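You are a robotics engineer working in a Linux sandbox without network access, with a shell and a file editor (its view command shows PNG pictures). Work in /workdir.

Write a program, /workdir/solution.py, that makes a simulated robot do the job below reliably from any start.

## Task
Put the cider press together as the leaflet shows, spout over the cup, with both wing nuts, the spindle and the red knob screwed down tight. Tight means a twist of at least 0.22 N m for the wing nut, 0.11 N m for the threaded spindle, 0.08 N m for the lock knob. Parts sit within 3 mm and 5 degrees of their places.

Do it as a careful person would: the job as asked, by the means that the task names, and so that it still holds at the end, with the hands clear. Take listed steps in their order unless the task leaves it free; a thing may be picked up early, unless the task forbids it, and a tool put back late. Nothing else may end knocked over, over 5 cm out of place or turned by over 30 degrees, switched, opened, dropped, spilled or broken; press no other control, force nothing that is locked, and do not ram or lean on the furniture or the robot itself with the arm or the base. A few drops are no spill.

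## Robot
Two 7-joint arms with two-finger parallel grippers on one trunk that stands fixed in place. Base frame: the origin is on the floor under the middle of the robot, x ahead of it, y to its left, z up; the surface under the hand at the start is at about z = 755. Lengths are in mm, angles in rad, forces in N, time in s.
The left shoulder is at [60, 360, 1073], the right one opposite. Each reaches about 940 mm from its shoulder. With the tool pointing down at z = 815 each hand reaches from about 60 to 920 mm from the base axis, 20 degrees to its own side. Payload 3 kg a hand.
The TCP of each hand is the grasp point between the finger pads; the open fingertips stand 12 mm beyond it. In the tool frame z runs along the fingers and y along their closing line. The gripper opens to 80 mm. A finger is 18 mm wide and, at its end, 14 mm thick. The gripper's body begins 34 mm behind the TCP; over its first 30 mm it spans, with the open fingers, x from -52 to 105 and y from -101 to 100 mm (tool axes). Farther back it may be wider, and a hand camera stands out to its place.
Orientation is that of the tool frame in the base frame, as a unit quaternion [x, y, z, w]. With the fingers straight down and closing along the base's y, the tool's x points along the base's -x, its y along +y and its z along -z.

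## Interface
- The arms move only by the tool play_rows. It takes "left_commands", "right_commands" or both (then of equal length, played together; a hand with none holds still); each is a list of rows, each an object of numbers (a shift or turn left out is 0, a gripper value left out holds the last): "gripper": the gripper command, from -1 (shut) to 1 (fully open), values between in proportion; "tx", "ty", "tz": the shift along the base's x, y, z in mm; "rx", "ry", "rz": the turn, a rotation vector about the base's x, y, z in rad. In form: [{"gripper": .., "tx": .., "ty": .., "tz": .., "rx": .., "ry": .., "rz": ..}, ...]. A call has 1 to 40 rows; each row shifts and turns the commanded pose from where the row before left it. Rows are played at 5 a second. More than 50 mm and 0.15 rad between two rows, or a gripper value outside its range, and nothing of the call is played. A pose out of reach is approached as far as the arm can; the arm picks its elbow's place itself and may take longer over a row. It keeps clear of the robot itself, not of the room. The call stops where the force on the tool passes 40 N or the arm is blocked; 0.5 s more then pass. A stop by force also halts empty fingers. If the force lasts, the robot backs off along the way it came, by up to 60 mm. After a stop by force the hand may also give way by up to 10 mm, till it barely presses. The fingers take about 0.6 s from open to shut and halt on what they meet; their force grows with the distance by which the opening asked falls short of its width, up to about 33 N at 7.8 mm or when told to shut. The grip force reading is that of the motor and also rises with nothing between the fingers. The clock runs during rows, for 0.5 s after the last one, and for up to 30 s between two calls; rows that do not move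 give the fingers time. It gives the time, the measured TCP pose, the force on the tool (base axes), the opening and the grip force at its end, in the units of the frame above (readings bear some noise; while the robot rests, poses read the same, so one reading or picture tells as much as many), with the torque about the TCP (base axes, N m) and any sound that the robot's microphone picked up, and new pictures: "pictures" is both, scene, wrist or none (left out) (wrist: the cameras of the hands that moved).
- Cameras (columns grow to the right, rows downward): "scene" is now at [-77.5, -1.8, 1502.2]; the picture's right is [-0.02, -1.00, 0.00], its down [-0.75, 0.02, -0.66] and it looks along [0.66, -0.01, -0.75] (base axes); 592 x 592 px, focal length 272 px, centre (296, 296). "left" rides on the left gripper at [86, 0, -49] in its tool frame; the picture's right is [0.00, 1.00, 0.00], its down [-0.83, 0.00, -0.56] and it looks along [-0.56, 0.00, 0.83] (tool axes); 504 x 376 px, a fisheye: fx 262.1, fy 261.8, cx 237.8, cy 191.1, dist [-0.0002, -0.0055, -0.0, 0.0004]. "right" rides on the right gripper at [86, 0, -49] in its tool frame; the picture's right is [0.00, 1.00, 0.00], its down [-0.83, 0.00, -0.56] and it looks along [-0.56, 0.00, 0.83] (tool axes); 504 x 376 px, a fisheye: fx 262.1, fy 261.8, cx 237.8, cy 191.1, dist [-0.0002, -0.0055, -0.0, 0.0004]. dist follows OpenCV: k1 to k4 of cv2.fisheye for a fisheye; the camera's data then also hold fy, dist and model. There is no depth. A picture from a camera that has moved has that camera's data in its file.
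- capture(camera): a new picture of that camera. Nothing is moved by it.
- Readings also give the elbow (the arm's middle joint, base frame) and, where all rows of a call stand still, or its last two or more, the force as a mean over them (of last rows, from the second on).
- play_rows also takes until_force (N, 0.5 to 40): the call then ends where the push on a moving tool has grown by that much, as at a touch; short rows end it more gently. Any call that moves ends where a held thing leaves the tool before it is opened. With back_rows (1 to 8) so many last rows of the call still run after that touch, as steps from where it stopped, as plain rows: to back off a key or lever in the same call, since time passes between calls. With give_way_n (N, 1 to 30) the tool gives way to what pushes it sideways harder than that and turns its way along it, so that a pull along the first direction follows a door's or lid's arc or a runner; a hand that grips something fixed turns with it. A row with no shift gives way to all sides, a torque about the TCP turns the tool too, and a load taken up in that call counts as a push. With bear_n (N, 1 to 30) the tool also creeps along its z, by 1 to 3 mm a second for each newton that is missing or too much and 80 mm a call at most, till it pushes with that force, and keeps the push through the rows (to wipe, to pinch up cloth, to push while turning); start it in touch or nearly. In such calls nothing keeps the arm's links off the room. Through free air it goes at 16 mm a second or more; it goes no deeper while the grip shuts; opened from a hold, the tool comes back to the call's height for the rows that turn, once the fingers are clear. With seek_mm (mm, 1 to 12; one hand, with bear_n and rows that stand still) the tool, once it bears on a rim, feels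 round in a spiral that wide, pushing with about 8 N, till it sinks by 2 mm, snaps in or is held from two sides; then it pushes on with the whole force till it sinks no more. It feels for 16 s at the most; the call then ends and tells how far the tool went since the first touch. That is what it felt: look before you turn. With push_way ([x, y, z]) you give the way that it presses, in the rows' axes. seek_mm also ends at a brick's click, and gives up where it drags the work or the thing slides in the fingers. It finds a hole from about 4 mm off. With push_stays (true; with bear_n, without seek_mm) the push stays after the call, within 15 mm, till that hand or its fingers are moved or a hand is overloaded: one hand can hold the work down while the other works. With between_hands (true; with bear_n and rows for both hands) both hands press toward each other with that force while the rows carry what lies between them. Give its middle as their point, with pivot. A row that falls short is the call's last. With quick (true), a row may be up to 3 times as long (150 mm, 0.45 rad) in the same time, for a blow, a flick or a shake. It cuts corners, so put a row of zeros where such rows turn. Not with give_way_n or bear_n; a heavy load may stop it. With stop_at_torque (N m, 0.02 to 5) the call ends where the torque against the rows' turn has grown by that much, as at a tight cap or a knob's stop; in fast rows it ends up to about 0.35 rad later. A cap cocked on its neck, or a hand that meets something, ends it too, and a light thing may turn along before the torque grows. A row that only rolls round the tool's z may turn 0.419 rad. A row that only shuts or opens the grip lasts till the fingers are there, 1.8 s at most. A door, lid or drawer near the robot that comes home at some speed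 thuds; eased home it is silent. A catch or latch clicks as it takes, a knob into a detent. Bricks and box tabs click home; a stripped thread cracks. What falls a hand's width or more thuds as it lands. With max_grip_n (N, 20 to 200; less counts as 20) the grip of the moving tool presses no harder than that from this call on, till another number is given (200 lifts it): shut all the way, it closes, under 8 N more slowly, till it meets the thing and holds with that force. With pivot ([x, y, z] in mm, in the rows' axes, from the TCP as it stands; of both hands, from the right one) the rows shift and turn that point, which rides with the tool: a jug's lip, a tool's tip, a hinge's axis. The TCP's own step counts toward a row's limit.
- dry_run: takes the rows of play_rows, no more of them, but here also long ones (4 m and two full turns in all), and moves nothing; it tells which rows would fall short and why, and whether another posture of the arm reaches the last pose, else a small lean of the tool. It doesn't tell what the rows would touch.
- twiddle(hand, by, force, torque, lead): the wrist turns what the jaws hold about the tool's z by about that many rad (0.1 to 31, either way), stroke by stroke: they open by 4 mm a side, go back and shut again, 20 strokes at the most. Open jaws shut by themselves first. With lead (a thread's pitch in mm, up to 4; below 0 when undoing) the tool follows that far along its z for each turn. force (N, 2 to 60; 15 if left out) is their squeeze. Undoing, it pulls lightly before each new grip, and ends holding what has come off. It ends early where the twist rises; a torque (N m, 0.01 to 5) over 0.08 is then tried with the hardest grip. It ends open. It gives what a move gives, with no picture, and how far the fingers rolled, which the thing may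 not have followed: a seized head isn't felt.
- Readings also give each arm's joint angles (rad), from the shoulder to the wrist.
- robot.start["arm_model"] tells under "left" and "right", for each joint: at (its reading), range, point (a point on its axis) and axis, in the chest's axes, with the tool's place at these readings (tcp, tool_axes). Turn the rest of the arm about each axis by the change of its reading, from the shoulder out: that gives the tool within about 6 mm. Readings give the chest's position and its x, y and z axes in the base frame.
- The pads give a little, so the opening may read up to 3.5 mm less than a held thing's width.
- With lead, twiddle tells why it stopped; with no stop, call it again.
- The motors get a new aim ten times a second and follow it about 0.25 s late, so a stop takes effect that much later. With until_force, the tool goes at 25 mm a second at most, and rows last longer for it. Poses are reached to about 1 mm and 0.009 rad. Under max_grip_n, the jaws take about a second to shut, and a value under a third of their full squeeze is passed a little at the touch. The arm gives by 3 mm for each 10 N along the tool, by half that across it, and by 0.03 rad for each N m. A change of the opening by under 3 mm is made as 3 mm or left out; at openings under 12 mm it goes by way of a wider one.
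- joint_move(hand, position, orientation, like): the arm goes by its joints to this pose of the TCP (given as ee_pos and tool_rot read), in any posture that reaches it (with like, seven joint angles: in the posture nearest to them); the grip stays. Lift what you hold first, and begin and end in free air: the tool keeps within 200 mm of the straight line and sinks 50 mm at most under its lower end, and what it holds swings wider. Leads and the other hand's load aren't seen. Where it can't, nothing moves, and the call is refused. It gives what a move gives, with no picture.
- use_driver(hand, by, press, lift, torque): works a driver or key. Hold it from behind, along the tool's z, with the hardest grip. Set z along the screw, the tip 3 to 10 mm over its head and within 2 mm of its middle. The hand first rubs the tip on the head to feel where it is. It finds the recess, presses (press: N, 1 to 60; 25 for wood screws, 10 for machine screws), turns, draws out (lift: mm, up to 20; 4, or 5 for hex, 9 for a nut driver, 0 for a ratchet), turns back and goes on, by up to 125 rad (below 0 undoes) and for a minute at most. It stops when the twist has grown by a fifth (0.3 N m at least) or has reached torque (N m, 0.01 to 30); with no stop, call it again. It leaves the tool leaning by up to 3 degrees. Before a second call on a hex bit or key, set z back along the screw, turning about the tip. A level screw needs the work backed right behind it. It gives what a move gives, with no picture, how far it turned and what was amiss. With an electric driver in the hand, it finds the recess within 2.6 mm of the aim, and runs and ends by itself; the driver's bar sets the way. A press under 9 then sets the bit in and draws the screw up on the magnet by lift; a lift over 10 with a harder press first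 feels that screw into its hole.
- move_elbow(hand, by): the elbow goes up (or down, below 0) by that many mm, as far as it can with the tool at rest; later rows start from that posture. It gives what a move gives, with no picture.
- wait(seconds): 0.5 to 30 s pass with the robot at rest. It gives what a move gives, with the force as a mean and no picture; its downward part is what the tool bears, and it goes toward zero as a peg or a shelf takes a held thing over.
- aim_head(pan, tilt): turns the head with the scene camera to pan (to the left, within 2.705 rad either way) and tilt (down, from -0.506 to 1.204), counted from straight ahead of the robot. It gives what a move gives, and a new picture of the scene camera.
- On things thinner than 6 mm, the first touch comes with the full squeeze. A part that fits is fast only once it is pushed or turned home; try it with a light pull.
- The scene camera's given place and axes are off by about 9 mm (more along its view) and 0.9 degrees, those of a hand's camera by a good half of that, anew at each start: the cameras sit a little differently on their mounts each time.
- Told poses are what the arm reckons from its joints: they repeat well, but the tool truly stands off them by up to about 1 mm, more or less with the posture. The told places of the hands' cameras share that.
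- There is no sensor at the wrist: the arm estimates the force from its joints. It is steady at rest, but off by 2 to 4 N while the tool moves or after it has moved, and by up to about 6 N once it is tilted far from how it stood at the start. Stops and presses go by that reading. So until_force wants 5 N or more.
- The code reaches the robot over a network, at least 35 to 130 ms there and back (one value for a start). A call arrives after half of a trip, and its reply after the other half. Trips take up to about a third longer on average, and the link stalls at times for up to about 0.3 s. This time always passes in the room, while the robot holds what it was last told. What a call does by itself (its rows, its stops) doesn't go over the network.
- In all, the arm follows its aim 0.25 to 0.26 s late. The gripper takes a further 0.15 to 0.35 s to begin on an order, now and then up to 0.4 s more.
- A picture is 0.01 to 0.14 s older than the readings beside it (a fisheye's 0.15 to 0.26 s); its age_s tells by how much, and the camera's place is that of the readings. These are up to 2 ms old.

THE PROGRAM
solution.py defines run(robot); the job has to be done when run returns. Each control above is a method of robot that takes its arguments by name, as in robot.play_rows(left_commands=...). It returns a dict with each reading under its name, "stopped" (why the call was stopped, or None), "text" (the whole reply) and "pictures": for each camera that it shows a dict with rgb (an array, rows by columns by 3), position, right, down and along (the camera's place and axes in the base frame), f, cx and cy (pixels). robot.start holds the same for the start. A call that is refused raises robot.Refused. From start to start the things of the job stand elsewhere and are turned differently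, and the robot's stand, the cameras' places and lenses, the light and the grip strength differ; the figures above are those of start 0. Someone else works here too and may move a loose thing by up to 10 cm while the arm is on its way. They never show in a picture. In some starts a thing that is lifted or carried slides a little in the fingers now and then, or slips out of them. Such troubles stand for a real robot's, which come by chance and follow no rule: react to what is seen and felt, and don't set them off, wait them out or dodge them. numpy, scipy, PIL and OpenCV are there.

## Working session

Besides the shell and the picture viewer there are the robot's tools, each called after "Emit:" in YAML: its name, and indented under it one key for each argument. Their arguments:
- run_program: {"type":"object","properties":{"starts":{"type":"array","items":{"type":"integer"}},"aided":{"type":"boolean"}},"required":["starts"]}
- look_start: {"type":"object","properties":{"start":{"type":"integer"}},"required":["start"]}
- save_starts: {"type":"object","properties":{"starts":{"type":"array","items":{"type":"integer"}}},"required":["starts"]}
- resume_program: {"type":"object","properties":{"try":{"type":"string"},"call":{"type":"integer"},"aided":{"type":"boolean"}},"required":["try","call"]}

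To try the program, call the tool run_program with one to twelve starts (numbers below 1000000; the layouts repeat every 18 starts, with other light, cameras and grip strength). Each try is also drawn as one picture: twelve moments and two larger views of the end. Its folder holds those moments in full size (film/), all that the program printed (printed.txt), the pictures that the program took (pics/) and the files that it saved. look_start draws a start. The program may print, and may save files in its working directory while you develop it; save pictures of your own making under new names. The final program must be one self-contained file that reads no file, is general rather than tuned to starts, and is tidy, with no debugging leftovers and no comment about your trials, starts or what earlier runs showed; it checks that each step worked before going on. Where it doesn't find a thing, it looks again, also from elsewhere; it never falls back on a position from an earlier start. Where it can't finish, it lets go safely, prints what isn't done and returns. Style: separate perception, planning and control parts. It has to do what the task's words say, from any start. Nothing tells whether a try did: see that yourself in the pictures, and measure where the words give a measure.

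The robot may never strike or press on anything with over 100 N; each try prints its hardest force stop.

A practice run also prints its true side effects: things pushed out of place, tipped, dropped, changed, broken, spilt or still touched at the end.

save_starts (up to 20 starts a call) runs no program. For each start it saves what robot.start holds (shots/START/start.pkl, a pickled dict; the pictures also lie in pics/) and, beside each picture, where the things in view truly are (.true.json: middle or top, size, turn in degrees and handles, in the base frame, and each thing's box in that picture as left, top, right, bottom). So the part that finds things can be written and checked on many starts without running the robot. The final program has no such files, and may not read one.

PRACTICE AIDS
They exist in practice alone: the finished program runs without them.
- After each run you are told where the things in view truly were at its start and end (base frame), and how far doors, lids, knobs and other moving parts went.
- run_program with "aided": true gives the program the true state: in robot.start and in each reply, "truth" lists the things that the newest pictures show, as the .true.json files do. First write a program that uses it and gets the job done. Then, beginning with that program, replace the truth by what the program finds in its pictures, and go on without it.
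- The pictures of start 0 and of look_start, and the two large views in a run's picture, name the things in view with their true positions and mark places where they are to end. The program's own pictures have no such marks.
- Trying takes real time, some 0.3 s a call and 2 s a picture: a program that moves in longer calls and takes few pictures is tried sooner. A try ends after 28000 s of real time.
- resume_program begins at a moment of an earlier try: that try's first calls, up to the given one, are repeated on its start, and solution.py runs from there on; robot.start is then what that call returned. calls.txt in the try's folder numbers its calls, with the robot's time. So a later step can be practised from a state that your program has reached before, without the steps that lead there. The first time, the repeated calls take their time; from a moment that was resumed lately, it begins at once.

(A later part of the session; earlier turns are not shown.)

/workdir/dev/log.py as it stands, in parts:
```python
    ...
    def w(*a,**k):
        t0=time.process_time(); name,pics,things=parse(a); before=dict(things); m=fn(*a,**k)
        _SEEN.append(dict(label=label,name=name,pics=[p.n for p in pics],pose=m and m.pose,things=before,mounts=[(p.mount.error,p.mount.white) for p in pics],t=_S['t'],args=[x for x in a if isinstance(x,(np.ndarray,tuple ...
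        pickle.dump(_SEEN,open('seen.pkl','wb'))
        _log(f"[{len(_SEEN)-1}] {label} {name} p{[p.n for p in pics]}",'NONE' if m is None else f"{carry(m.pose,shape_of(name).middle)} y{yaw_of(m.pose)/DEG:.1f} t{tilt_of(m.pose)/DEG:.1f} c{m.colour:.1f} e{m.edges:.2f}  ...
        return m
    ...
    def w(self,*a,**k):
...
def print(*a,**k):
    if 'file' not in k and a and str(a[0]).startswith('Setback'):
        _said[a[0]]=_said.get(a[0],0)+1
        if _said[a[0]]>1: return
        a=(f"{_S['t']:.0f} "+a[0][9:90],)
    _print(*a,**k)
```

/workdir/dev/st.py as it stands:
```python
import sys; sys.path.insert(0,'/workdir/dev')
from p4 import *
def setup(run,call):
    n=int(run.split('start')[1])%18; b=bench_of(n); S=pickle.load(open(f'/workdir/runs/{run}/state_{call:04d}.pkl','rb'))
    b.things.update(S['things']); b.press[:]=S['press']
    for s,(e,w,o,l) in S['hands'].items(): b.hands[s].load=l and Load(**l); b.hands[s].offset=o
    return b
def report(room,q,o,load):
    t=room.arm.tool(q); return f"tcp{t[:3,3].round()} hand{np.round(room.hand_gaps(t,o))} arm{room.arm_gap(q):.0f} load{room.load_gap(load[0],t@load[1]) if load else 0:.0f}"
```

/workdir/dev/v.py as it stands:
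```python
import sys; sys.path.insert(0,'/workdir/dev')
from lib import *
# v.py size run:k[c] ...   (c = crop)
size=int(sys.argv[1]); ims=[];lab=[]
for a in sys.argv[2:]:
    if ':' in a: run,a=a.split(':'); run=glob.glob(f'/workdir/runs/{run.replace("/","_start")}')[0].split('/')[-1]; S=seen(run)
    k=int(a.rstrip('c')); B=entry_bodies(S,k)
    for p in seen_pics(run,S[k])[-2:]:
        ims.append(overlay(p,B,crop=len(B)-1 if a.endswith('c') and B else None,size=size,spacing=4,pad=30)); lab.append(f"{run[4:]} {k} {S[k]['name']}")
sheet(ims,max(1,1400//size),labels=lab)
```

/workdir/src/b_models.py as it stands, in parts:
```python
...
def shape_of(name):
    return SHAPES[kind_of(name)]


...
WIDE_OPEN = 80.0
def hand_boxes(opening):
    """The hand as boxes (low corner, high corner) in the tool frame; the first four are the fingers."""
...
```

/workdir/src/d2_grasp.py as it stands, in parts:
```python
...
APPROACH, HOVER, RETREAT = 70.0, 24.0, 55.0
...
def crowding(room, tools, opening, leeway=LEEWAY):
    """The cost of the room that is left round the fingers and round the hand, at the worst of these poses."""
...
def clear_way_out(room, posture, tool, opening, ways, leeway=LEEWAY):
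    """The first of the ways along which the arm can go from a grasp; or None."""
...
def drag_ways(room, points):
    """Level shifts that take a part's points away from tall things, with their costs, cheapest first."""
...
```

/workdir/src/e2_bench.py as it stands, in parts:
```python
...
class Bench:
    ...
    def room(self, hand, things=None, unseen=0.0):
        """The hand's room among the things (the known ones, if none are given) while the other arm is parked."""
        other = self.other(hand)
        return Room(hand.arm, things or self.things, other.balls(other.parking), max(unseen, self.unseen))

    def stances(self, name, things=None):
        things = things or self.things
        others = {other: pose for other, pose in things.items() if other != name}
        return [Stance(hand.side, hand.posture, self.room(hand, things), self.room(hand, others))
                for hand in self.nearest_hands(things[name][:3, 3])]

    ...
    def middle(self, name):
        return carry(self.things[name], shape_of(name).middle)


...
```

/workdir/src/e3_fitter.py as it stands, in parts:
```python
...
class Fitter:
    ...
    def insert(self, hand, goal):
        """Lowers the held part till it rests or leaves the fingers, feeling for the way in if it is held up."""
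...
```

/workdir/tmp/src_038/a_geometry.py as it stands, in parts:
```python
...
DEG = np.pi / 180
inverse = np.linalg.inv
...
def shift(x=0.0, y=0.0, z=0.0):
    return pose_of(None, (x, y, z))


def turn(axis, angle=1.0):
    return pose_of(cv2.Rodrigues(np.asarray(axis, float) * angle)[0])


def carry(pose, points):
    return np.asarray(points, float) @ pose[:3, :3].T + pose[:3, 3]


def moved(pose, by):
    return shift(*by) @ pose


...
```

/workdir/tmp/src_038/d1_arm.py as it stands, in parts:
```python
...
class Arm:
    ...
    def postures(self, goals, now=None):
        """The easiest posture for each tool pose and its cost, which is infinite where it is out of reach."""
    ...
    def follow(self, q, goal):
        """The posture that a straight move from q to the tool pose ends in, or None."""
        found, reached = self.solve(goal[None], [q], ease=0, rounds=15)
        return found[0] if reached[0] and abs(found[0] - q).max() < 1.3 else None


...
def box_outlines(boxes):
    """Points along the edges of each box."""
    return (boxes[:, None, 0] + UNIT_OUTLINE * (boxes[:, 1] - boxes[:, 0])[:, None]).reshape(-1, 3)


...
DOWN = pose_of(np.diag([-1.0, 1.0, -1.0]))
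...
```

Emit:
run_program:
  starts: [38,45,41,49,22,26,30,33,34,35,46,39]

```text
start 38: the program ran to its end; ended at 1398 s after 952 calls; force stops 0; side effects: none; picture: runs/039_start38/film.png
truly, at the start (base frame, mm): enamel juice cup middle [655.0, 159.0, 787.0], turned -78.0 degrees; cup strainer middle [680.0, 235.0, 783.0], turned -90.0 degrees; spouted pan middle [812.0, 190.0, 786.0], turned -90.0 degrees; slatted cage middle [861.0, 327.0, 804.0], turned -87.0 degrees; pressing disc middle [673.0, 358.0, 786.0], turned -147.0 degrees; cross beam middle [870.0, -290.0, 790.0], turned -90.0 degrees; hand wheel middle [770.0, -335.0, 785.0], turned -90.0 degrees; wing nut middle [735.0, -212.0, 775.0], turned -17.0 degrees; wing nut middle [578.0, -179.0, 763.0], turned 97.0 degrees; threaded spindle middle [785.0, -205.0, 819.0], turned -90.0 degrees; lock knob middle [613.0, -231.0, 769.0], turned -63.0 degrees; press frame middle [768.0, -20.0, 877.0], turned -90.0 degrees; cider making board middle [765.0, -20.0, 793.0], turned -90.0 degrees
truly, at the end (base frame, mm): enamel juice cup middle [668.0, -43.0, 799.0], turned 15.0 degrees; cup strainer middle [669.0, -43.0, 815.0], turned -130.0 degrees; spouted pan middle [744.0, -36.0, 842.0], turned -84.0 degrees; slatted cage middle [758.0, -34.0, 877.0], turned -63.0 degrees; pressing disc middle [759.0, -34.0, 911.0], turned -69.0 degrees; cross beam middle [757.0, -35.0, 972.0], turned -85.0 degrees; hand wheel middle [756.0, -35.0, 1016.0], turned -100.0 degrees; wing nut middle [748.0, 65.0, 989.0], turned 33.0 degrees; wing nut middle [765.0, -135.0, 989.0], turned 108.0 degrees; threaded spindle middle [757.0, -35.0, 980.0], turned -48.0 degrees; lock knob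 middle [757.0, -35.0, 1038.0], turned -179.0 degrees
230 the strainer is not in its place.
509 a move was stopped: stopped (right hand): the held thing left the tool; the comma
1045 a move was stopped: stopped in row 3 (right hand): the held thing left the tool; 
The press is put together.
sim 1398 real 2736 cpu 219

start 45: the program ran to its end; ended at 1471 s after 962 calls; force stops 0; side effects: none; picture: runs/039_start45/film.png
truly, at the start (base frame, mm): enamel juice cup middle [680.0, 145.0, 787.0], turned -90.0 degrees; cup strainer middle [680.0, 235.0, 783.0], turned -90.0 degrees; spouted pan middle [812.0, 190.0, 786.0], turned -90.0 degrees; slatted cage middle [868.0, 348.0, 804.0], turned -64.0 degrees; pressing disc middle [678.0, 324.0, 786.0], turned -176.0 degrees; cross beam middle [870.0, -290.0, 790.0], turned -90.0 degrees; hand wheel middle [770.0, -335.0, 785.0], turned -90.0 degrees; wing nut middle [619.0, -120.0, 765.0], turned -172.0 degrees; wing nut middle [580.0, -278.0, 763.0], turned 117.0 degrees; threaded spindle middle [715.0, -198.0, 778.0], turned 127.0 degrees; lock knob middle [820.0, -200.0, 782.0], turned 154.0 degrees; press frame middle [768.0, -20.0, 877.0], turned -90.0 degrees; cider making board middle [765.0, -20.0, 793.0], turned -90.0 degrees
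truly, at the end (base frame, mm): enamel juice cup middle [681.0, -35.0, 799.0], turned -57.0 degrees; cup strainer middle [682.0, -35.0, 815.0], turned -130.0 degrees; spouted pan middle [757.0, -30.0, 842.0], turned -87.0 degrees; slatted cage middle [770.0, -29.0, 877.0], turned -46.0 degrees; pressing disc middle [769.0, -29.0, 911.0], turned 79.0 degrees; cross beam middle [770.0, -30.0, 972.0], turned -87.0 degrees; hand wheel middle [770.0, -31.0, 1016.0], turned -42.0 degrees; wing nut middle [764.0, 70.0, 989.0], turned -36.0 degrees; wing nut middle [775.0, -129.0, 989.0], turned 123.0 degrees; threaded spindle middle [770.0, -30.0, 980.0], turned 86.0 degrees; lock knob middle [770.0, -30.0, 1038.0], turned -75.0 degrees
215 the press is not where it was.
793 the nut 2 does not lie still in the hand.
840 the nut 2 has moved.
The press is put together.
sim 1471 real 2779 cpu 203

start 41: the program ran to its end; ended at 1358 s after 588 calls; force stops 0; side effects: none; picture: runs/039_start41/film.png
truly, at the start (base frame, mm): enamel juice cup middle [654.0, 198.0, 787.0], turned -78.0 degrees; cup strainer middle [680.0, 285.0, 783.0], turned -90.0 degrees; spouted pan middle [812.0, 240.0, 786.0], turned -90.0 degrees; slatted cage middle [866.0, 376.0, 804.0], turned -69.0 degrees; pressing disc middle [685.0, 419.0, 786.0], turned 88.0 degrees; cross beam middle [870.0, -240.0, 790.0], turned -90.0 degrees; hand wheel middle [770.0, -285.0, 785.0], turned -90.0 degrees; wing nut middle [649.0, -134.0, 775.0], turned -101.0 degrees; wing nut middle [581.0, -233.0, 763.0], turned -100.0 degrees; threaded spindle middle [765.0, -152.0, 782.0], turned -162.0 degrees; lock knob middle [670.0, -260.0, 782.0], turned -90.0 degrees
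truly, at the end (base frame, mm): enamel juice cup middle [674.0, 47.0, 799.0], turned -71.0 degrees; cup strainer middle [674.0, 47.0, 815.0], turned -48.0 degrees; spouted pan middle [750.0, 44.0, 842.0], turned -92.0 degrees; slatted cage middle [762.0, 44.0, 877.0], turned -53.0 degrees; pressing disc middle [762.0, 44.0, 911.0], turned 74.0 degrees; cross beam middle [763.0, 44.0, 972.0], turned -92.0 degrees; hand wheel middle [770.0, -285.0, 785.0], turned -90.0 degrees; wing nut middle [747.0, -18.0, 787.0], turned 170.0 degrees; wing nut middle [759.0, -56.0, 989.0], turned 103.0 degrees; threaded spindle middle [764.0, -150.0, 782.0], turned 123.0 degrees; lock knob middle [670.0, -260.0, 782.0], turned -90.0 degrees; press frame middle [731.0, 45.0, 877.0], turned -92.0 degrees; cider making board middle [765.0, 30.0, 793.0], turned -90.0 degrees
312 a move was stopped: stopped in row 4 (left hand): the held thing left the tool; t
436 the nut 1 has moved.
655 a move was stopped: stopped (right hand): the held thing left the tool; the comma
676 the nut 2 cannot be grasped as it lies.
seconds=1.0)
    ~~~~~~~~~~~~~~~~~~~~^^^^^^^^^^^^^^^^^^^^^
  File "solution.py", line 2637, in _logged
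    if time.time()-_S['t0']>globals().get('REAL',3300) or _S['n']-_S['n0']>1600: raise RuntimeError('watchdog')
                                                                                 ^^^^^^^^^^^^^^^^^^^^^^^^^^^^^^
RuntimeError: watchdog

sim 1357 real 3934 cpu 2107

start 49: the program ran to its end; ended at 1311 s after 838 calls; force stops 0; side effects: none; picture: runs/039_start49/film.png
truly, at the start (base frame, mm): enamel juice cup middle [630.0, 195.0, 787.0], turned -90.0 degrees; cup strainer middle [555.0, 291.0, 768.0], turned 112.0 degrees; spouted pan middle [762.0, 240.0, 786.0], turned -90.0 degrees; slatted cage middle [814.0, 416.0, 804.0], turned 176.0 degrees; pressing disc middle [592.0, 419.0, 786.0], turned 176.0 degrees; cross beam middle [820.0, -240.0, 790.0], turned -90.0 degrees; hand wheel middle [720.0, -285.0, 785.0], turned -90.0 degrees; wing nut middle [536.0, -37.0, 763.0], turned -123.0 degrees; wing nut middle [776.0, -130.0, 775.0], turned 92.0 degrees; threaded spindle middle [703.0, -126.0, 778.0], turned -10.0 degrees; lock knob middle [537.0, -150.0, 770.0], turned -54.0 degrees; press frame middle [718.0, 30.0, 877.0], turned -90.0 degrees; cider making board middle [715.0, 30.0, 793.0], turned -90.0 degrees
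truly, at the end (base frame, mm): enamel juice cup middle [661.0, 31.0, 799.0], turned -102.0 degrees; cup strainer middle [662.0, 31.0, 815.0], turned 92.0 degrees; spouted pan middle [737.0, 31.0, 842.0], turned -90.0 degrees; slatted cage middle [751.0, 31.0, 877.0], turned -173.0 degrees; pressing disc middle [752.0, 31.0, 911.0], turned 176.0 degrees; cross beam middle [751.0, 30.0, 972.0], turned 90.0 degrees; hand wheel middle [751.0, 30.0, 1016.0], turned 15.0 degrees; wing nut middle [750.0, -70.0, 989.0], turned 124.0 degrees; wing nut middle [751.0, 130.0, 989.0], turned -62.0 degrees; threaded spindle middle [751.0, 30.0, 980.0], turned -38.0 degrees; lock knob middle [751.0, 30.0, 1038.0], turned 159.0 degrees
The press is put together.
sim 1311 real 2483 cpu 201

start 22: the program ran to its end; ended at 1234 s after 861 calls; force stops 2, the hardest at 40 N; side effects: none; picture: runs/039_start22/film.png
truly, at the start (base frame, mm): enamel juice cup middle [630.0, 45.0, 787.0], turned -90.0 degrees; cup strainer middle [555.0, 118.0, 769.0], turned -158.0 degrees; spouted pan middle [762.0, 90.0, 786.0], turned -90.0 degrees; slatted cage middle [794.0, 237.0, 804.0], turned -161.0 degrees; pressing disc middle [584.0, 242.0, 786.0], turned 122.0 degrees; cross beam middle [820.0, -390.0, 790.0], turned -90.0 degrees; hand wheel middle [720.0, -435.0, 785.0], turned -90.0 degrees; wing nut middle [554.0, -237.0, 763.0], turned 177.0 degrees; wing nut middle [556.0, -453.0, 763.0], turned 109.0 degrees; threaded spindle middle [684.0, -287.0, 778.0], turned -103.0 degrees; lock knob middle [591.0, -174.0, 782.0], turned 131.0 degrees; press frame middle [718.0, -120.0, 877.0], turned -90.0 degrees; cider making board middle [715.0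, -120.0, 793.0], turned -90.0 degrees
truly, at the end (base frame, mm): enamel juice cup middle [661.0, -118.0, 799.0], turned -84.0 degrees; cup strainer middle [662.0, -118.0, 815.0], turned 14.0 degrees; spouted pan middle [737.0, -119.0, 842.0], turned -90.0 degrees; slatted cage middle [751.0, -118.0, 877.0], turned 125.0 degrees; pressing disc middle [752.0, -118.0, 911.0], turned -134.0 degrees; cross beam middle [751.0, -119.0, 972.0], turned -90.0 degrees; hand wheel middle [750.0, -118.0, 1016.0], turned -46.0 degrees; wing nut middle [749.0, -219.0, 989.0], turned 105.0 degrees; wing nut middle [751.0, -19.0, 989.0], turned 21.0 degrees; threaded spindle middle [751.0, -119.0, 980.0], turned -162.0 degrees; lock knob middle [751.0, -119.0, 1038.0], turned 172.0 degrees
110 the cup has moved.
457 the fingers missed the nut 1.
The press is put together.
sim 1234 real 2402 cpu 167

start 26: the program ran to its end; ended at 1033 s after 737 calls; force stops 0; side effects: none; picture: runs/039_start26/film.png
truly, at the start (base frame, mm): enamel juice cup middle [580.0, 95.0, 787.0], turned -90.0 degrees; cup strainer middle [502.0, 166.0, 769.0], turned 7.0 degrees; spouted pan middle [712.0, 140.0, 786.0], turned -90.0 degrees; slatted cage middle [756.0, 272.0, 804.0], turned -76.0 degrees; pressing disc middle [628.0, 292.0, 786.0], turned -146.0 degrees; cross beam middle [770.0, -340.0, 790.0], turned -90.0 degrees; hand wheel middle [670.0, -385.0, 785.0], turned -90.0 degrees; wing nut middle [506.0, -152.0, 763.0], turned -132.0 degrees; wing nut middle [491.0, -291.0, 763.0], turned -59.0 degrees; threaded spindle middle [608.0, -241.0, 778.0], turned -155.0 degrees; lock knob middle [560.0, -264.0, 782.0], turned -17.0 degrees; press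 frame middle [668.0, -70.0, 877.0], turned -90.0 degrees; cider making board middle [665.0, -70.0, 793.0], turned -90.0 degrees
truly, at the end (base frame, mm): enamel juice cup middle [610.0, -70.0, 799.0], turned -103.0 degrees; cup strainer middle [610.0, -70.0, 815.0], turned -138.0 degrees; spouted pan middle [687.0, -71.0, 842.0], turned -90.0 degrees; slatted cage middle [700.0, -71.0, 877.0], turned -144.0 degrees; pressing disc middle [700.0, -71.0, 911.0], turned -148.0 degrees; cross beam middle [700.0, -71.0, 972.0], turned -90.0 degrees; hand wheel middle [700.0, -71.0, 1016.0], turned -45.0 degrees; wing nut middle [699.0, -171.0, 989.0], turned 35.0 degrees; wing nut middle [701.0, 29.0, 989.0], turned 3.0 degrees; threaded spindle middle [700.0, -71.0, 980.0], turned 176.0 degrees; lock knob middle [700.0, -71.0, 1038.0], turned 6.0 degrees
The press is put together.
sim 1033 real 2045 cpu 132

start 30: the program ran to its end; ended at 1183 s after 813 calls; force stops 0; side effects: none; picture: runs/039_start30/film.png
truly, at the start (base frame, mm): enamel juice cup middle [639.0, 208.0, 787.0], turned 87.0 degrees; cup strainer middle [548.0, 106.0, 769.0], turned -122.0 degrees; spouted pan middle [762.0, 240.0, 786.0], turned -90.0 degrees; slatted cage middle [770.0, 365.0, 804.0], turned -90.0 degrees; pressing disc middle [565.0, 376.0, 782.0], turned -159.0 degrees; cross beam middle [820.0, -240.0, 790.0], turned -90.0 degrees; hand wheel middle [720.0, -285.0, 785.0], turned -90.0 degrees; wing nut middle [574.0, -24.0, 765.0], turned 55.0 degrees; wing nut middle [555.0, -103.0, 763.0], turned -154.0 degrees; threaded spindle middle [664.0, -143.0, 778.0], turned 16.0 degrees; lock knob middle [552.0, -180.0, 770.0], turned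 48.0 degrees; press frame middle [718.0, 30.0, 877.0], turned -90.0 degrees; cider making board middle [715.0, 30.0, 793.0], turned -90.0 degrees
truly, at the end (base frame, mm): enamel juice cup middle [662.0, 30.0, 799.0], turned 48.0 degrees; cup strainer middle [663.0, 30.0, 815.0], turned 75.0 degrees; spouted pan middle [737.0, 29.0, 842.0], turned -90.0 degrees; slatted cage middle [750.0, 30.0, 877.0], turned -161.0 degrees; pressing disc middle [750.0, 30.0, 911.0], turned -116.0 degrees; cross beam middle [750.0, 29.0, 972.0], turned 89.0 degrees; hand wheel middle [750.0, 29.0, 1016.0], turned 14.0 degrees; wing nut middle [749.0, -71.0, 989.0], turned 65.0 degrees; wing nut middle [751.0, 129.0, 989.0], turned 36.0 degrees; threaded spindle middle [750.0, 29.0, 980.0], turned -167.0 degrees; lock knob middle [750.0, 29.0, 1038.0], turned 154.0 degrees
truly, parts that move: serving turntable turns from 0 (shut) to 360 (open) degrees: -0 at the start, -0 to -0 on the way, -0 at the end
The press is put together.
sim 1183 real 2233 cpu 145

start 33: the program ran to its end; ended at 1083 s after 737 calls; force stops 0; side effects: none; picture: runs/039_start33/film.png
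truly, at the start (base frame, mm): enamel juice cup middle [580.0, 145.0, 787.0], turned -90.0 degrees; cup strainer middle [506.0, 272.0, 769.0], turned 80.0 degrees; spouted pan middle [712.0, 190.0, 786.0], turned -90.0 degrees; slatted cage middle [720.0, 315.0, 804.0], turned -90.0 degrees; pressing disc middle [551.0, 368.0, 786.0], turned -91.0 degrees; cross beam middle [770.0, -290.0, 790.0], turned -90.0 degrees; hand wheel middle [670.0, -335.0, 785.0], turned -90.0 degrees; wing nut middle [534.0, -68.0, 775.0], turned 2.0 degrees; wing nut middle [509.0, -365.0, 763.0], turned -88.0 degrees; threaded spindle middle [645.0, -175.0, 780.0], turned 34.0 degrees; lock knob middle [500.0, -294.0, 770.0], turned 37.0 degrees; press frame middle [668.0, -20.0, 877.0], turned -90.0 degrees; cider making board middle [665.0, -20.0, 793.0], turned -90.0 degrees; leaflet middle [970.0, 204.0, 888.0], turned -88.0 degrees
truly, at the end (base frame, mm): enamel juice cup middle [613.0, -19.0, 799.0], turned -104.0 degrees; cup strainer middle [614.0, -20.0, 815.0], turned -92.0 degrees; spouted pan middle [688.0, -20.0, 842.0], turned -91.0 degrees; slatted cage middle [703.0, -20.0, 877.0], turned -177.0 degrees; pressing disc middle [703.0, -20.0, 911.0], turned -92.0 degrees; cross beam middle [702.0, -20.0, 972.0], turned -91.0 degrees; hand wheel middle [702.0, -20.0, 1016.0], turned -90.0 degrees; wing nut middle [700.0, -120.0, 989.0], turned 111.0 degrees; wing nut middle [702.0, 80.0, 989.0], turned 11.0 degrees; threaded spindle middle [702.0, -20.0, 980.0], turned 117.0 degrees; lock knob middle [702.0, -20.0, 1038.0], turned 55.0 degrees
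The press is put together.
sim 1082 real 2152 cpu 122

start 34: the program ran to its end; ended at 1340 s after 896 calls; force stops 0; side effects: none; picture: runs/039_start34/film.png
truly, at the start (base frame, mm): enamel juice cup middle [630.0, 145.0, 787.0], turned -90.0 degrees; cup strainer middle [556.0, 256.0, 769.0], turned 53.0 degrees; spouted pan middle [762.0, 190.0, 786.0], turned -90.0 degrees; slatted cage middle [829.0, 340.0, 804.0], turned 129.0 degrees; pressing disc middle [653.0, 367.0, 786.0], turned 96.0 degrees; cross beam middle [820.0, -290.0, 790.0], turned -90.0 degrees; hand wheel middle [720.0, -335.0, 785.0], turned -90.0 degrees; wing nut middle [753.0, -175.0, 775.0], turned 94.0 degrees; wing nut middle [679.0, -208.0, 775.0], turned 147.0 degrees; threaded spindle middle [570.0, -207.0, 771.0], turned -138.0 degrees; lock knob middle [581.0, -114.0, 782.0], turned -12.0 degrees; press frame middle [718.0, -20.0, 877.0], turned -90.0 degrees; cider making board middle [715.0, -20.0, 793.0], turned -90.0 degrees
truly, at the end (base frame, mm): enamel juice cup middle [655.0, -24.0, 799.0], turned -88.0 degrees; cup strainer middle [656.0, -24.0, 815.0], turned -144.0 degrees; spouted pan middle [731.0, -23.0, 842.0], turned -89.0 degrees; slatted cage middle [745.0, -22.0, 877.0], turned 157.0 degrees; pressing disc middle [745.0, -21.0, 911.0], turned 100.0 degrees; cross beam middle [744.0, -22.0, 972.0], turned -89.0 degrees; hand wheel middle [745.0, -22.0, 1016.0], turned -73.0 degrees; wing nut middle [742.0, 77.0, 989.0], turned -128.0 degrees; wing nut middle [745.0, -123.0, 989.0], turned 80.0 degrees; threaded spindle middle [744.0, -22.0, 980.0], turned 52.0 degrees; lock knob middle [744.0, -22.0, 1038.0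], turned -177.0 degrees
100 the nut 2 cannot be grasped as it lies.
The press is put together.
sim 1340 real 2550 cpu 202

start 35: the program ran to its end; ended at 1249 s after 857 calls; force stops 0; side effects: none; picture: runs/039_start35/film.png
truly, at the start (base frame, mm): enamel juice cup middle [530.0, 245.0, 787.0], turned -90.0 degrees; cup strainer middle [451.0, 61.0, 769.0], turned -23.0 degrees; spouted pan middle [662.0, 290.0, 786.0], turned -90.0 degrees; slatted cage middle [728.0, 459.0, 804.0], turned -136.0 degrees; pressing disc middle [517.0, 422.0, 786.0], turned -18.0 degrees; cross beam middle [720.0, -190.0, 790.0], turned -90.0 degrees; hand wheel middle [620.0, -235.0, 785.0], turned -90.0 degrees; wing nut middle [444.0, -173.0, 763.0], turned -33.0 degrees; wing nut middle [505.0, -82.0, 775.0], turned 43.0 degrees; threaded spindle middle [663.0, -102.0, 778.0], turned -26.0 degrees; lock knob middle [447.0, -83.0, 770.0], turned 18.0 degrees; press frame middle [618.0, 80.0, 877.0], turned -90.0 degrees; cider making board middle [615.0, 80.0, 793.0], turned -90.0 degrees
truly, at the end (base frame, mm): enamel juice cup middle [561.0, 81.0, 799.0], turned -82.0 degrees; cup strainer middle [562.0, 81.0, 815.0], turned 138.0 degrees; spouted pan middle [636.0, 81.0, 842.0], turned -90.0 degrees; slatted cage middle [649.0, 81.0, 877.0], turned -120.0 degrees; pressing disc middle [649.0, 82.0, 911.0], turned -2.0 degrees; cross beam middle [650.0, 81.0, 972.0], turned -90.0 degrees; hand wheel middle [650.0, 81.0, 1016.0], turned -180.0 degrees; wing nut middle [649.0, -20.0, 989.0], turned 56.0 degrees; wing nut middle [650.0, 180.0, 989.0], turned 23.0 degrees; threaded spindle middle [650.0, 81.0, 980.0], turned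 -157.0 degrees; lock knob middle [650.0, 81.0, 1038.0], turned 20.0 degrees
108 the cup has moved.
424 the nut 1 cannot be seated as it is held.
The press is put together.
sim 1249 real 2337 cpu 160

start 46: the program ran to its end; ended at 1227 s after 814 calls; force stops 1, the hardest at 40 N; side effects: none; picture: runs/039_start46/film.png
truly, at the start (base frame, mm): enamel juice cup middle [654.0, 251.0, 787.0], turned -152.0 degrees; cup strainer middle [680.0, 335.0, 783.0], turned -90.0 degrees; spouted pan middle [812.0, 290.0, 786.0], turned -90.0 degrees; slatted cage middle [857.0, 433.0, 804.0], turned -57.0 degrees; pressing disc middle [658.0, 497.0, 782.0], turned -59.0 degrees; cross beam middle [870.0, -190.0, 790.0], turned -90.0 degrees; hand wheel middle [770.0, -235.0, 785.0], turned -90.0 degrees; wing nut middle [680.0, -40.0, 778.0], turned -90.0 degrees; wing nut middle [597.0, -36.0, 763.0], turned 173.0 degrees; threaded spindle middle [626.0, -113.0, 772.0], turned 160.0 degrees; lock knob middle [604.0, -181.0, 770.0], turned 28.0 degrees; press frame middle [768.0, 80.0, 877.0], turned -90.0 degrees; cider making board middle [765.0, 80.0, 793.0], turned -90.0 degrees
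truly, at the end (base frame, mm): enamel juice cup middle [686.0, 91.0, 799.0], turned 178.0 degrees; cup strainer middle [687.0, 91.0, 815.0], turned -66.0 degrees; spouted pan middle [762.0, 88.0, 842.0], turned -92.0 degrees; slatted cage middle [775.0, 88.0, 877.0], turned -49.0 degrees; pressing disc middle [776.0, 88.0, 911.0], turned -108.0 degrees; cross beam middle [776.0, 88.0, 972.0], turned -92.0 degrees; hand wheel middle [775.0, 88.0, 1016.0], turned 44.0 degrees; wing nut middle [778.0, 188.0, 989.0], turned -132.0 degrees; wing nut middle [772.0, -12.0, 989.0], turned -144.0 degrees; threaded spindle middle [776.0, 88.0, 980.0], turned 166.0 degrees; lock knob middle [776.0, 88.0, 1038.0], turned -90.0 degrees
677 the nut 2 is not in its place.
1100 the knob is not in its place.
The press is put together.
sim 1227 real 2366 cpu 136

start 39: the program ran to its end; ended at 1204 s after 792 calls; force stops 0; side effects: none; picture: runs/039_start39/film.png
truly, at the start (base frame, mm): enamel juice cup middle [630.0, 195.0, 787.0], turned -90.0 degrees; cup strainer middle [630.0, 285.0, 783.0], turned -90.0 degrees; spouted pan middle [762.0, 240.0, 786.0], turned -90.0 degrees; slatted cage middle [758.0, 397.0, 804.0], turned -40.0 degrees; pressing disc middle [591.0, 393.0, 786.0], turned 136.0 degrees; cross beam middle [820.0, -240.0, 790.0], turned -90.0 degrees; hand wheel middle [720.0, -285.0, 785.0], turned -90.0 degrees; wing nut middle [635.0, -143.0, 775.0], turned 152.0 degrees; wing nut middle [569.0, -60.0, 765.0], turned 172.0 degrees; threaded spindle middle [689.0, -159.0, 778.0], turned -177.0 degrees; lock knob middle [557.0, -269.0, 770.0], turned 32.0 degrees; press frame middle [718.0, 30.0, 877.0], turned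 -90.0 degrees; cider making board middle [715.0, 30.0, 793.0], turned -90.0 degrees
truly, at the end (base frame, mm): enamel juice cup middle [662.0, 31.0, 799.0], turned -89.0 degrees; cup strainer middle [663.0, 31.0, 815.0], turned -153.0 degrees; spouted pan middle [737.0, 31.0, 842.0], turned -90.0 degrees; slatted cage middle [751.0, 32.0, 877.0], turned -118.0 degrees; pressing disc middle [751.0, 33.0, 911.0], turned 143.0 degrees; cross beam middle [751.0, 32.0, 972.0], turned 90.0 degrees; hand wheel middle [751.0, 32.0, 1016.0], turned 30.0 degrees; wing nut middle [751.0, 131.0, 989.0], turned 58.0 degrees; wing nut middle [750.0, -69.0, 989.0], turned 18.0 degrees; threaded spindle middle [751.0, 32.0, 980.0], turned 157.0 degrees; lock knob middle [751.0, 32.0, 1038.0], turned -62.0 degrees
The press is put together.
sim 1204 real 2351 cpu 151
```

```bash
cd /workdir; cat > dev/tt.sh <<'E'
for d in runs/$1_start*; do echo "-- $d"; awk '/== tighten_/{p=1; s=""; name=$5 $6; n=0} p&&/== misfit/{p=0; out=""; for(i=(n>11?n-11:1);i<=n;i++) out=out A[i] " "; print name": "out} p&&/play/{ t=""; for(i=1;i<=NF;i++){ if($i ~ /^Tz/) t=substr($i,3)}; k="g"; if($0 ~ /R \[/){ split($0,a,"R \\["); split(a[2],b,"\\]"); m=split(b[1],c," "); k=int(c[m])}; s=($0 ~ /stopped/)?"!":""; if (k==-4||k==-3) k=""; A[++n]=k s ":" t }' $d/log.txt | sed 's/(call//'; grep -h "heard" $d/log.txt | sed 's/.*heard/heard/' | cut -c1-40 | sort | uniq -c; done
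E
sh dev/tt.sh 039
```

```text
-- runs/039_start22
nut1: 170:-0.05 g:0.1 -170:0.17 g:0.09 171:0.06 g:0.2 -171!:0.38 :0.28 :0.4 :1.11 g:0.07 g:0.06 
nut2: 172:0.09 g:0.03 -172:-0.03 g:-0.05 172:-0.01 g:0.01 -172!:0.08 :0.22 :0.12 :0.62 g:0.07 g:0.09 
spindle: -250:0.12 g:0.04 250:-0.01 g:-0.01 -251:0.18 :0.19 :0.12 :0.25 :0.4 g:-0.04 g:-0.03 g:0.02 
knob: g:-0.02 -252!:0.04 :0.07 :0.06 :0.1 :0.23 :0.23 :0.34 :0.52 g:-0.11 g:-0.1 g:-0.04 
-- runs/039_start26
nut1: g:0.02 -173:0.03 g:0.01 173:0.04 g:0.04 -172!:0.19 :0.3 :0.35 :0.53 :1.19 g:-0.04 g:0.02 
nut2: 171:-0.12 g:0.06 -171:-0.01 g:0.0 171:0.07 g:0.12 -171!:0.09 :0.37 :0.23 :0.6 g:0.04 g:0.05 
spindle: g:-0.01 -250:0.11 g:0.11 250:-0.08 g:-0.06 -250!:-0.01 :0.2 :0.24 :0.37 g:0.01 g:0.01 g:0.08 
knob: g:0.07 -252!:0.07 :0.09 :0.02 :0.09 :0.12 :0.44 :0.37 :0.62 g:0.06 g:0.05 g:0.04 
-- runs/039_start30
nut1: g:0.2 -171:0.15 g:0.12 171:-0.13 g:0.17 -171!:0.22 :0.3 :0.4 :0.55 :1.02 g:0.06 g:-0.08 
nut2: -171:0.05 g:0.02 170:-0.04 g:-0.16 -170:-0.02 g:-0.08 170:0.08 g:-0.01 -171!:0.18 :0.68 g:-0.03 g:0.0 
spindle: g:0.02 251:-0.07 g:0.03 -251:0.21 g:0.03 251:-0.13 g:-0.08 -251:-0.02 :0.59 g:-0.12 g:-0.12 g:-0.2 
knob: -252:-0.14 g:-0.02 253:-0.11 g:-0.08 -254!:-0.05 :-0.02 :-0.03 :0.08 :0.44 g:0.02 g:0.02 g:-0.14 
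-- runs/039_start33
nut1: g:0.12 -171:0.14 g:0.07 171:0.04 g:0.04 -171!:0.01 :0.21 :0.34 :0.19 :0.65 g:0.11 g:0.07 
nut2: -172:0.05 g:0.05 173:0.11 g:0.16 -172!:0.04 :0.23 :0.26 :0.13 :0.58 :1.16 g:0.09 g:-0.1 
spindle: :0.43 :0.21 :0.24 :0.17 :0.31 :0.2 :0.27 :0.33 :0.56 g:0.1 g:0.11 g:0.11 
knob: 251:0.09 g:0.1 -252:0.01 g:-0.02 252:0.05 g:0.0 -252!:0.04 :0.01 :0.4 g:-0.04 g:-0.03 g:0.07 
-- runs/039_start34
nut1: g:0.0 -170:0.06 g:0.01 170:-0.08 g:0.08 -170!:0.13 :0.22 :0.11 :0.42 :1.02 g:0.03 g:-0.07 
nut2: 171:-0.06 g:0.06 -171:0.0 g:-0.03 171:0.05 g:0.08 -171!:0.12 :0.03 :0.02 :0.54 g:-0.17 g:0.03 
spindle: :0.03 :0.36 :0.38 :0.44 :0.33 :0.25 :0.19 :0.04 :0.08 g:-0.03 g:-0.05 g:0.05 
knob: g:0.08 253:0.02 g:0.1 -253:0.22 g:0.06 253:0.0 g:0.16 -253:0.22 :0.43 g:-0.01 g:0.0 g:0.0 
-- runs/039_start35
nut1: 171:-0.21 g:-0.23 -171:-0.16 g:-0.14 171:-0.17 g:-0.15 -171!:-0.09 :0.03 :0.09 :0.46 g:-0.08 g:-0.19 
nut2: 175:-0.24 g:-0.23 -175:-0.23 g:-0.25 176:-0.23 g:-0.23 -176:0.21 :0.25 :0.29 :0.48 g:-0.27 g:-0.21 
spindle: g:-0.21 254:-0.19 g:-0.13 -254:0.1 :0.19 :-0.12 :-0.12 :-0.11 :0.33 g:-0.2 g:-0.2 g:-0.26 
knob: g:-0.05 252:-0.02 g:-0.14 -252!:-0.15 :-0.04 :0.04 :-0.02 :0.08 :0.25 g:-0.1 g:-0.1 g:-0.22 
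-- runs/039_start38
nut1: 171:0.03 g:0.18 -171:0.22 g:0.06 171:0.17 g:0.28 -171!:0.34 :0.21 :0.43 :1.11 g:0.01 g:0.04 
nut2: 171:0.1 g:0.14 -172:0.08 g:0.05 171:0.05 g:0.08 -171!:0.24 :0.22 :0.1 :0.7 g:0.06 g:0.05 
spindle: -252:0.15 g:0.17 253:0.12 g:0.1 -252:0.29 g:0.09 252:0.02 g:0.1 -252:0.35 g:0.01 g:0.01 g:-0.04 
knob: g:-0.02 -254!:0.02 :0.34 :0.49 :0.48 :0.37 :0.26 :0.45 :0.72 g:0.15 g:0.15 g:0.14 
      1 heard: thud stopped (right hand): the he
-- runs/039_start39
nut1: 171:0.01 g:0.08 -171:0.03 g:-0.01 171:0.03 g:0.05 -171!:0.25 :0.4 :0.25 :0.71 g:-0.03 g:-0.02 
nut2: 171:-0.06 g:0.01 -171:0.03 g:0.0 171:0.03 g:0.03 -171!:0.27 :0.48 :0.32 :0.74 g:0.07 g:0.01 
spindle: g:0.08 -252:0.13 g:0.0 253:0.07 g:0.11 -252:0.06 :-0.03 :0.32 :0.53 g:0.03 g:0.02 g:-0.01 
knob: g:-0.1 -254!:0.17 :0.23 :0.3 :0.34 :0.26 :0.44 :0.44 :0.71 g:0.16 g:0.15 g:-0.06 
-- runs/039_start41
nut1: -172:-0.17 g:-0.19 171:-0.16 g:-0.08 -171!:-0.06 :-0.07 :0.14 :0.08 :0.31 :1.1 g:-0.12 g:-0.07 
      1 heard: thud stopped (right hand): the he
-- runs/039_start45
nut1: 171:0.11 g:0.27 -171:0.28 g:0.26 171:0.04 g:0.37 -171!:0.21 :0.34 :0.44 :1.16 g:0.1 g:0.09 
nut2: g:0.04 -172:0.02 g:0.03 171:-0.02 g:0.03 -170!:0.07 :0.14 :0.05 :0.39 :0.72 g:-0.11 g:0.06 
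spindle: :0.44 :0.46 :0.29 :0.35 :0.37 :0.39 :0.21 :0.31 :0.55 g:0.21 g:0.23 g:0.09 
knob: -254:0.13 g:0.13 254:0.07 g:0.09 -254!:0.18 :0.31 :0.26 :0.36 :0.48 g:0.2 g:0.23 g:0.05 
-- runs/039_start46
nut1: :0.21 :0.11 :0.24 g:0.23 212:0.15 g:0.19 -172!:0.31 :0.43 :0.44 :0.93 g:0.09 g:0.14 
nut2: g:0.05 -170:0.05 g:-0.15 170:0.04 g:0.09 -171!:0.2 :0.15 :0.28 :0.36 :1.24 g:0.11 g:0.04 
spindle: -253:0.0 g:0.05 252:0.04 g:0.09 -252:0.47 g:0.13 251:0.01 g:0.0 -252:0.5 g:0.01 g:0.01 g:-0.04 
knob: g:0.08 253:0.04 g:0.12 -253!:0.14 :0.11 :0.03 :0.15 :0.07 :0.42 g:0.06 g:0.05 g:-0.04 
-- runs/039_start49
nut1: 171:-0.02 g:0.04 -171:0.03 g:-0.07 171:-0.01 g:0.08 -171!:0.19 :0.29 :0.35 :0.93 g:-0.05 g:-0.12 
nut2: 170:-0.08 g:-0.1 -171:-0.01 g:-0.21 170:-0.16 g:-0.21 -171!:0.28 :0.12 :0.33 :0.79 g:-0.09 g:-0.23 
spindle: g:-0.13 251:-0.07 g:-0.16 -252:-0.01 g:0.02 253:-0.27 g:-0.3 -253!:-0.19 :0.46 g:0.0 g:-0.01 g:-0.24 
knob: g:-0.21 -253!:-0.06 :-0.1 :-0.05 :-0.06 :-0.27 :0.17 :0.25 :0.66 g:-0.04 g:-0.06 g:-0.28 
```

```bash
cd /workdir; for r in 38 45 46 41; do echo "-- $r"; awk '/== draw_frame/{p=1} /== fetch/{p=0} p' runs/039_start$r/log.txt | grep "press frame\|play . \[-[1-4]\|play . \[ *-[0-9.]* *-\?[0-9.]* *0\. *\]\|SETB" | cut -c1-170; grep "press frame" runs/039_start$r/log.txt | awk 'NR%9==0' | cut -c1-130; done; grep -n "== \|SETBACK\|GRASP\|find \|held " runs/039_start41/log.txt | grep -v "== aim\|misfit" | sed -n '/fetch nut 2/,$p' | head -30 | cut -c1-190
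```

```text
-- 38
  98.9   #45 play l [-40.  -18.3   0. ] -> [680.1 -30.3 781.6] F[22.5  6.   1.1] Tz0.32 o66.2 q7=0.86
 100.1   #46 play l [-10.1  -8.    0. ] -> [670.1 -36.6 781.5] F[21.8  8.7  3.2] Tz0.4 o66.4 q7=0.89
 103.0   #48 play l [-24.3  -0.6  65.7] -> [635.9 -45.8 845.3] F[ 1.6 -0.6 -1.8] Tz0.15 o78.3 q7=0.89
 104.0 [13] press frame p[10] [730.3 -33.6 878.2] y1.5 t0.0 c0.9 e0.42 s0.5  0.1s
 116.1   #62 play l [-3.6 -6.3  0. ] -> [674.8 -36.7 782. ] F[8.5 9.  3. ] Tz0.36 o65.9 q7=0.94
 117.0   #63 play l [-3.6 -6.2  0. ] -> [673.1 -39.5 782.3] F[10.3 15.5  1.3] Tz-0.08 o65.9 q7=0.96
 119.8   #65 play l [-23.6  -2.3  65.8] -> [643.5 -51.3 847.2] F[ 1.7 -1.3  0.6] Tz0.2 o79.1 q7=0.97
 120.8 [16] press frame p[13] [731.5 -35.2 877.8] y4.6 t0.0 c1.2 e0.63 s0.5  0.2s
 131.7   #78 play l [-4.8 -6.6  0. ] -> [673.4 -39.7 781.7] F[9.5 9.3 3.7] Tz-0.12 o65.9 q7=0.96
 132.7   #79 play l [-4.6 -6.5  0. ] -> [670.3 -43.6 781.6] F[ 9.  11.6  6.1] Tz0.58 o65.9 q7=0.99
 135.2   #81 play l [-23.9  -2.4  65.8] -> [639.5 -55.2 844.7] F[ 2.3  1.6 -1.8] Tz0.02 o79.1 q7=0.99
 136.3 [19] press frame p[16] [728.6 -37.9 877.8] y5.7 t0.0 c1.2 e0.63 s0.5  0.1s
 212.1 [45] press frame p[32] [728.3 -37.9 877.6] y6.0 t0.0 c0.9 e0.61 s0.3  0.1s
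 334.8 [79] press frame p[54] [728.  -37.6 877.8] y6.2 t0.0 c1.4 e0.53 s0.3  0.1s
 692.1 [148] press frame p[107] [725.6 -37.3 877.6] y5.8 t0.0 c0.9 e0.53 s0.3  0.2s
 878.0 [173] press frame p[121] [727.7 -38.1 877.7] y5.8 t0.0 c1.2 e0.57 s0.4  0.2s
1232.6 [203] press frame p[144] [722.5 -38.2 877.5] y5.0 t0.0 c1.2 e0.53 s0.4  0.2s
1295.9 [232] press frame p[158] [723.2 -38.6 877.6] y4.9 t0.0 c0.5 e0.61 s0.3  0.2s
-- 45
 173.7   #77 play r [-40.  -18.3   0. ] -> [676.  -35.8 781.8] F[17.4  7.2  1.8] Tz0.36 o66.5 q7=0.80
 174.7   #78 play r [-4.8 -2.8  0. ] -> [670.8 -37.8 781.8] F[14.5  9.   0.2] Tz0.31 o66.4 q7=0.81
 177.5   #80 play r [-24.9  -0.1  65.4] -> [640.8 -40.8 843.8] F[ 0.8  0.9 -0.5] Tz0.19 o78.4 q7=0.81
 178.6 [20] press frame p[16] [727.3 -35.7 878.3] y0.1 t0.0 c0.8 e0.32 s0.5  0.1s
 307.1 [51] press frame p[36] [734.5 -35.  877.7] y4.7 t0.0 c1.6 e0.58 s0.3  0.1s
 394.8 [84] press frame p[55] [735.  -34.6 878. ] y4.7 t0.0 c1.5 e0.53 s0.3  0.2s
 555.5 [126] press frame p[83] [734.3 -32.2 878. ] y4.5 t0.0 c0.8 e0.48 s0.3  0.2s
1040.3 [160] press frame p[114] [736.4 -31.8 877.8] y3.7 t0.0 c1.1 e0.49 s0.3  0.2s
1321.0 [193] press frame p[139] [735.2 -30.4 877.8] y3.0 t0.0 c1.5 e0.45 s0.1  0.2s
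-- 46
 103.2   #46 play l [-28.1  10.6   0. ] -> [686.6  89.6 780.7] F[14.8 -4.4 -0.5] Tz-0.14 o66.0 q7=0.64
 104.0   #47 play l [-4.2  2.3  0. ] -> [683.9  90.5 780.9] F[20.3 -8.   1.2] Tz-0.3 o66.0 q7=0.65
 107.3   #49 play l [-24.4   0.5  65.6] -> [652.9  94.8 843.5] F[-0.5 -0.7 -0.8] Tz-0.02 o79.0 q7=0.67
 108.4 [13] press frame p[10] [740.9  88.8 876.9] y-1.1 t0.0 c1.3 e0.57 s0.4  0.2s
 196.2 [44] press frame p[28] [740.3  89.  876.6] y-1.2 t0.0 c1.4 e0.61 s0.5  0.1s
 316.3 [82] press frame p[52] [739.7  88.9 877. ] y-1.2 t0.0 c1.6 e0.56 s0.3  0.2s
 485.8 [123] press frame p[79] [739.9  89.3 876.8] y-1.2 t0.0 c1.5 e0.57 s0.4  0.2s
 676.6 [148] press frame p[92] [741.8  88.4 877.2] y-0.8 t0.0 c0.7 e0.61 s0.2  0.2s
 904.5 [172] press frame p[108] [742.1  88.6 876.9] y-0.7 t0.0 c1.2 e0.52 s0.3  0.2s
1100.2 [202] press frame p[126, 127, 128] [742.   89.  876.8] y-1.3 t0.0 c1.3 e0.61 s0.2  0.7s
-- 41
 105.2   #45 play l [-40.2  17.9   0. ] -> [674.8  45.9 781.9] F[14.2 -5.7  1.8] Tz-0.41 o66.1 q7=0.77
 106.0   #46 play l [-4.2  2.5  0. ] -> [671.   47.6 782. ] F[15.9 -6.3  1.1] Tz-0.48 o66.1 q7=0.77
 109.3   #48 play l [-24.6   0.6  65.5] -> [641.4  51.1 845. ] F[0.8 0.2 1.5] Tz-0.12 o78.1 q7=0.79
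 110.4 [13] press frame p[10] [730.7  46.3 877.6] y-1.4 t0.0 c1.3 e0.61 s0.5  0.2s
 233.7 [49] press frame p[33] [729.5  46.3 878.1] y-1.8 t0.0 c1.7 e0.58 s0.3  0.2s
 351.6 [85] press frame p[56] [729.3  46.  877.7] y-1.6 t0.0 c1.6 e0.53 s0.3  0.2s
 613.9 [118] press frame p[81] [728.7  44.9 877.7] y-2.1 t0.0 c1.6 e0.57 s0.3  0.2s
456: 613.9 == fetch nut 2 (call 409)
462: 628.5 [120] find nut 2 p[82, 83] [ 649.  -131.9  775.5] y79.2 t90.0 c1.6 e0.61 s1.0  1.8s
464: 628.5 GRASP nut 2 right seat=True cost5.4 [90  0  0] w40.0 o51.5 out[[0.0, 0.0, 73.0]] 0.4s
475: 649.9 [124] held nut 2 p[86] [ 648.9 -131.5  845.5] y79.0 t90.9 c0.7 e0.70 s0.8  0.1s
476: 649.9 == seat nut 2 (call 432)
480: 655.3   #436 join r -> [ 692.5  -59.9 1045.3] F[-1.  -0.8 -1.1] Tz0.02 o0.0 q7=-0.30 Q[0.731, 0.361, -0.18, 1.812, -1.068, 0.84, -0.3] heard: thud stopped (right hand): the held thing l
481: 655.3 SETBACK a move was stopped: stopped (right hand): the held thing left the tool; the commanded pose is now the measured one
482: 655.3 == recover (call 436)
484: 658.2 == fetch nut 2 (call 438)
489: 666.9 [125] find nut 2 p[87, 88] [748.  -18.6 786.1] y-8.1 t90.0 c0.8 e0.52 s1.0  2.1s
492: 676.0 [126] find nut 2 p[89, 90] [747.4 -18.7 786.2] y-8.8 t90.0 c0.8 e0.53 s1.1  2.2s
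493: 676.0 GRASP nut 2 None 8.7s
494: 676.0 == drag nut 2 (call 452)
495: 676.0 GRASP nut 2 None 80.1s
496: 676.0 SETBACK the nut 2 cannot be grasped as it lies
497: 676.0 == recover (call 452)
499: 708.7 == fetch nut 2 (call 454)
502: 716.5 [127] find nut 2 p[91, 92] [747.4 -18.1 786.6] y-8.7 t99.2 c0.8 e0.49 s1.1  2.1s
503: 716.5 GRASP nut 2 None 7.8s
504: 716.5 == drag nut 2 (call 460)
505: 716.5 GRASP nut 2 None 72.0s
506: 716.5 SETBACK the nut 2 cannot be grasped as it lies
507: 716.5 == recover (call 460)
509: 749.1 == fetch nut 2 (call 462)
512: 756.1 [128] find nut 2 p[93, 94] [747.7 -18.8 786.5] y-10.2 t90.0 c1.0 e0.62 s1.0  2.3s
513: 756.1 GRASP nut 2 None 8.6s
514: 756.1 == drag nut 2 (call 468)
515: 756.1 GRASP nut 2 None 90.3s
516: 756.1 SETBACK the nut 2 cannot be grasped as it lies
517: 756.1 == recover (call 468)
```

```bash
cd /workdir; cp -r src tmp/src_039; python3 dev/v.py 690 039/41:126; cat > tmp/t5.py <<'E'
import sys; sys.path.insert(0,'/workdir/dev')
from st import *
b=setup('039_start41',452); name='nut 2'; T=b.things
print(carry(inverse(T['frame']),b.middle(name)))
def tp(room, point):
    tips = box_outlines(hand_boxes(WIDE_OPEN)[:2])
    for yaw, lean, slant in itertools.product(range(0, 360, 10), range(-70, 71, 7), (3, 8, 16, 24, 32, 39)):
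        for side in (1, -1):
            tool = turn(Z, yaw * DEG) @ DOWN @ turn(X, side * slant * DEG) @ turn(Y, lean * DEG)
            corners = carry(tool, tips)
            tool = moved(tool, point - corners[corners[:, 2] < corners[:, 2].min() + 0.1].mean(0))
            cost = 8 * (1 + tool[2, 2]) + crowding(room, [tool], WIDE_OPEN)
            if np.isfinite(cost):
                yield tool, cost,(yaw,lean,side*slant)
for st in b.stances(name):
    t0=time.time(); room=st.emptied; points=carry(T[name],shape_of(name).cloud)
    W=drag_ways(room,points); print(st.side,len(W),[(w.round().tolist(),round(c,1)) for w,c in W[:4]], points[:,2].min()-room.floor)
    L=list(tp(room,points[points[:, 2] > points[:, 2].max() - 0.7].mean(0)))
    P,c=room.arm.postures([t@shift(0,0,-APPROACH) for t,_,_ in L],st.posture); n=0
    for (tool,cost,k),p,cc in zip(L,P,c):
        if np.isfinite(cc):
            down=room.arm.follow(p,tool); ok=down is not None and clear_way_out(room, down, tool, WIDE_OPEN, [[0.1 * Z, -APPROACH * tool[:3, 2]]]) is not None
            n+=1
            if ok: print(k,round(cost,1),round(cc,1),tool[:3,2].round(2),[w.round().tolist() for w,_ in W if clear_way_out(room, down, tool, WIDE_OPEN, [[w, 5 * Z, -APPROACH * tool[:3, 2]]])][:2])
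    print(len(L),n,time.time()-t0)
E
python3 tmp/t5.py | head -60; sed -n '/ 177.5 /,/215.*SETBACK/p' runs/039_start45/log.txt | grep "press\|== \|SETB" | cut -c1-140
```

```text
[-13.34 -62.85  18.94]
right 22 [([-48.0, -28.0, 0.0], np.float64(-1.7)), ([-53.0, -14.0, 0.0], np.float64(-1.3)), ([-39.0, -39.0, 0.0], np.float64(0.9)), ([-55.0, 0.0, 0.0], np.float64(1.6))] 22.645157075097927
2 0 27.46023201942444
left 22 [([-48.0, -28.0, 0.0], np.float64(-1.7)), ([-53.0, -14.0, 0.0], np.float64(-1.3)), ([-39.0, -39.0, 0.0], np.float64(0.9)), ([-55.0, 0.0, 0.0], np.float64(1.6))] 22.645157075097927
(220, 70, -24) 8.7 2.4 [ 0.81  0.5  -0.31] [[-48.0, -28.0, 0.0], [-53.0, -14.0, 0.0]]
(220, 70, -32) 9.9 2.3 [ 0.84  0.47 -0.29] [[-48.0, -28.0, 0.0], [-53.0, -14.0, 0.0]]
2 2 26.06994080543518
 178.6 [20] press frame p[16] [727.3 -35.7 878.3] y0.1 t0.0 c0.8 e0.32 s0.5  0.1s
 178.6 == draw_frame (call 82)
 178.6 == fetch cup (call 82)
 210.3 == seat cup (call 105)
 214.2 == aim cup (call 107)
 215.3 [28] press frame p[22] [730.1 -37.4 878.1] y0.1 t0.0 c0.6 e0.25 s0.2  0.1s
 215.3 SETBACK the press is not where it was
```

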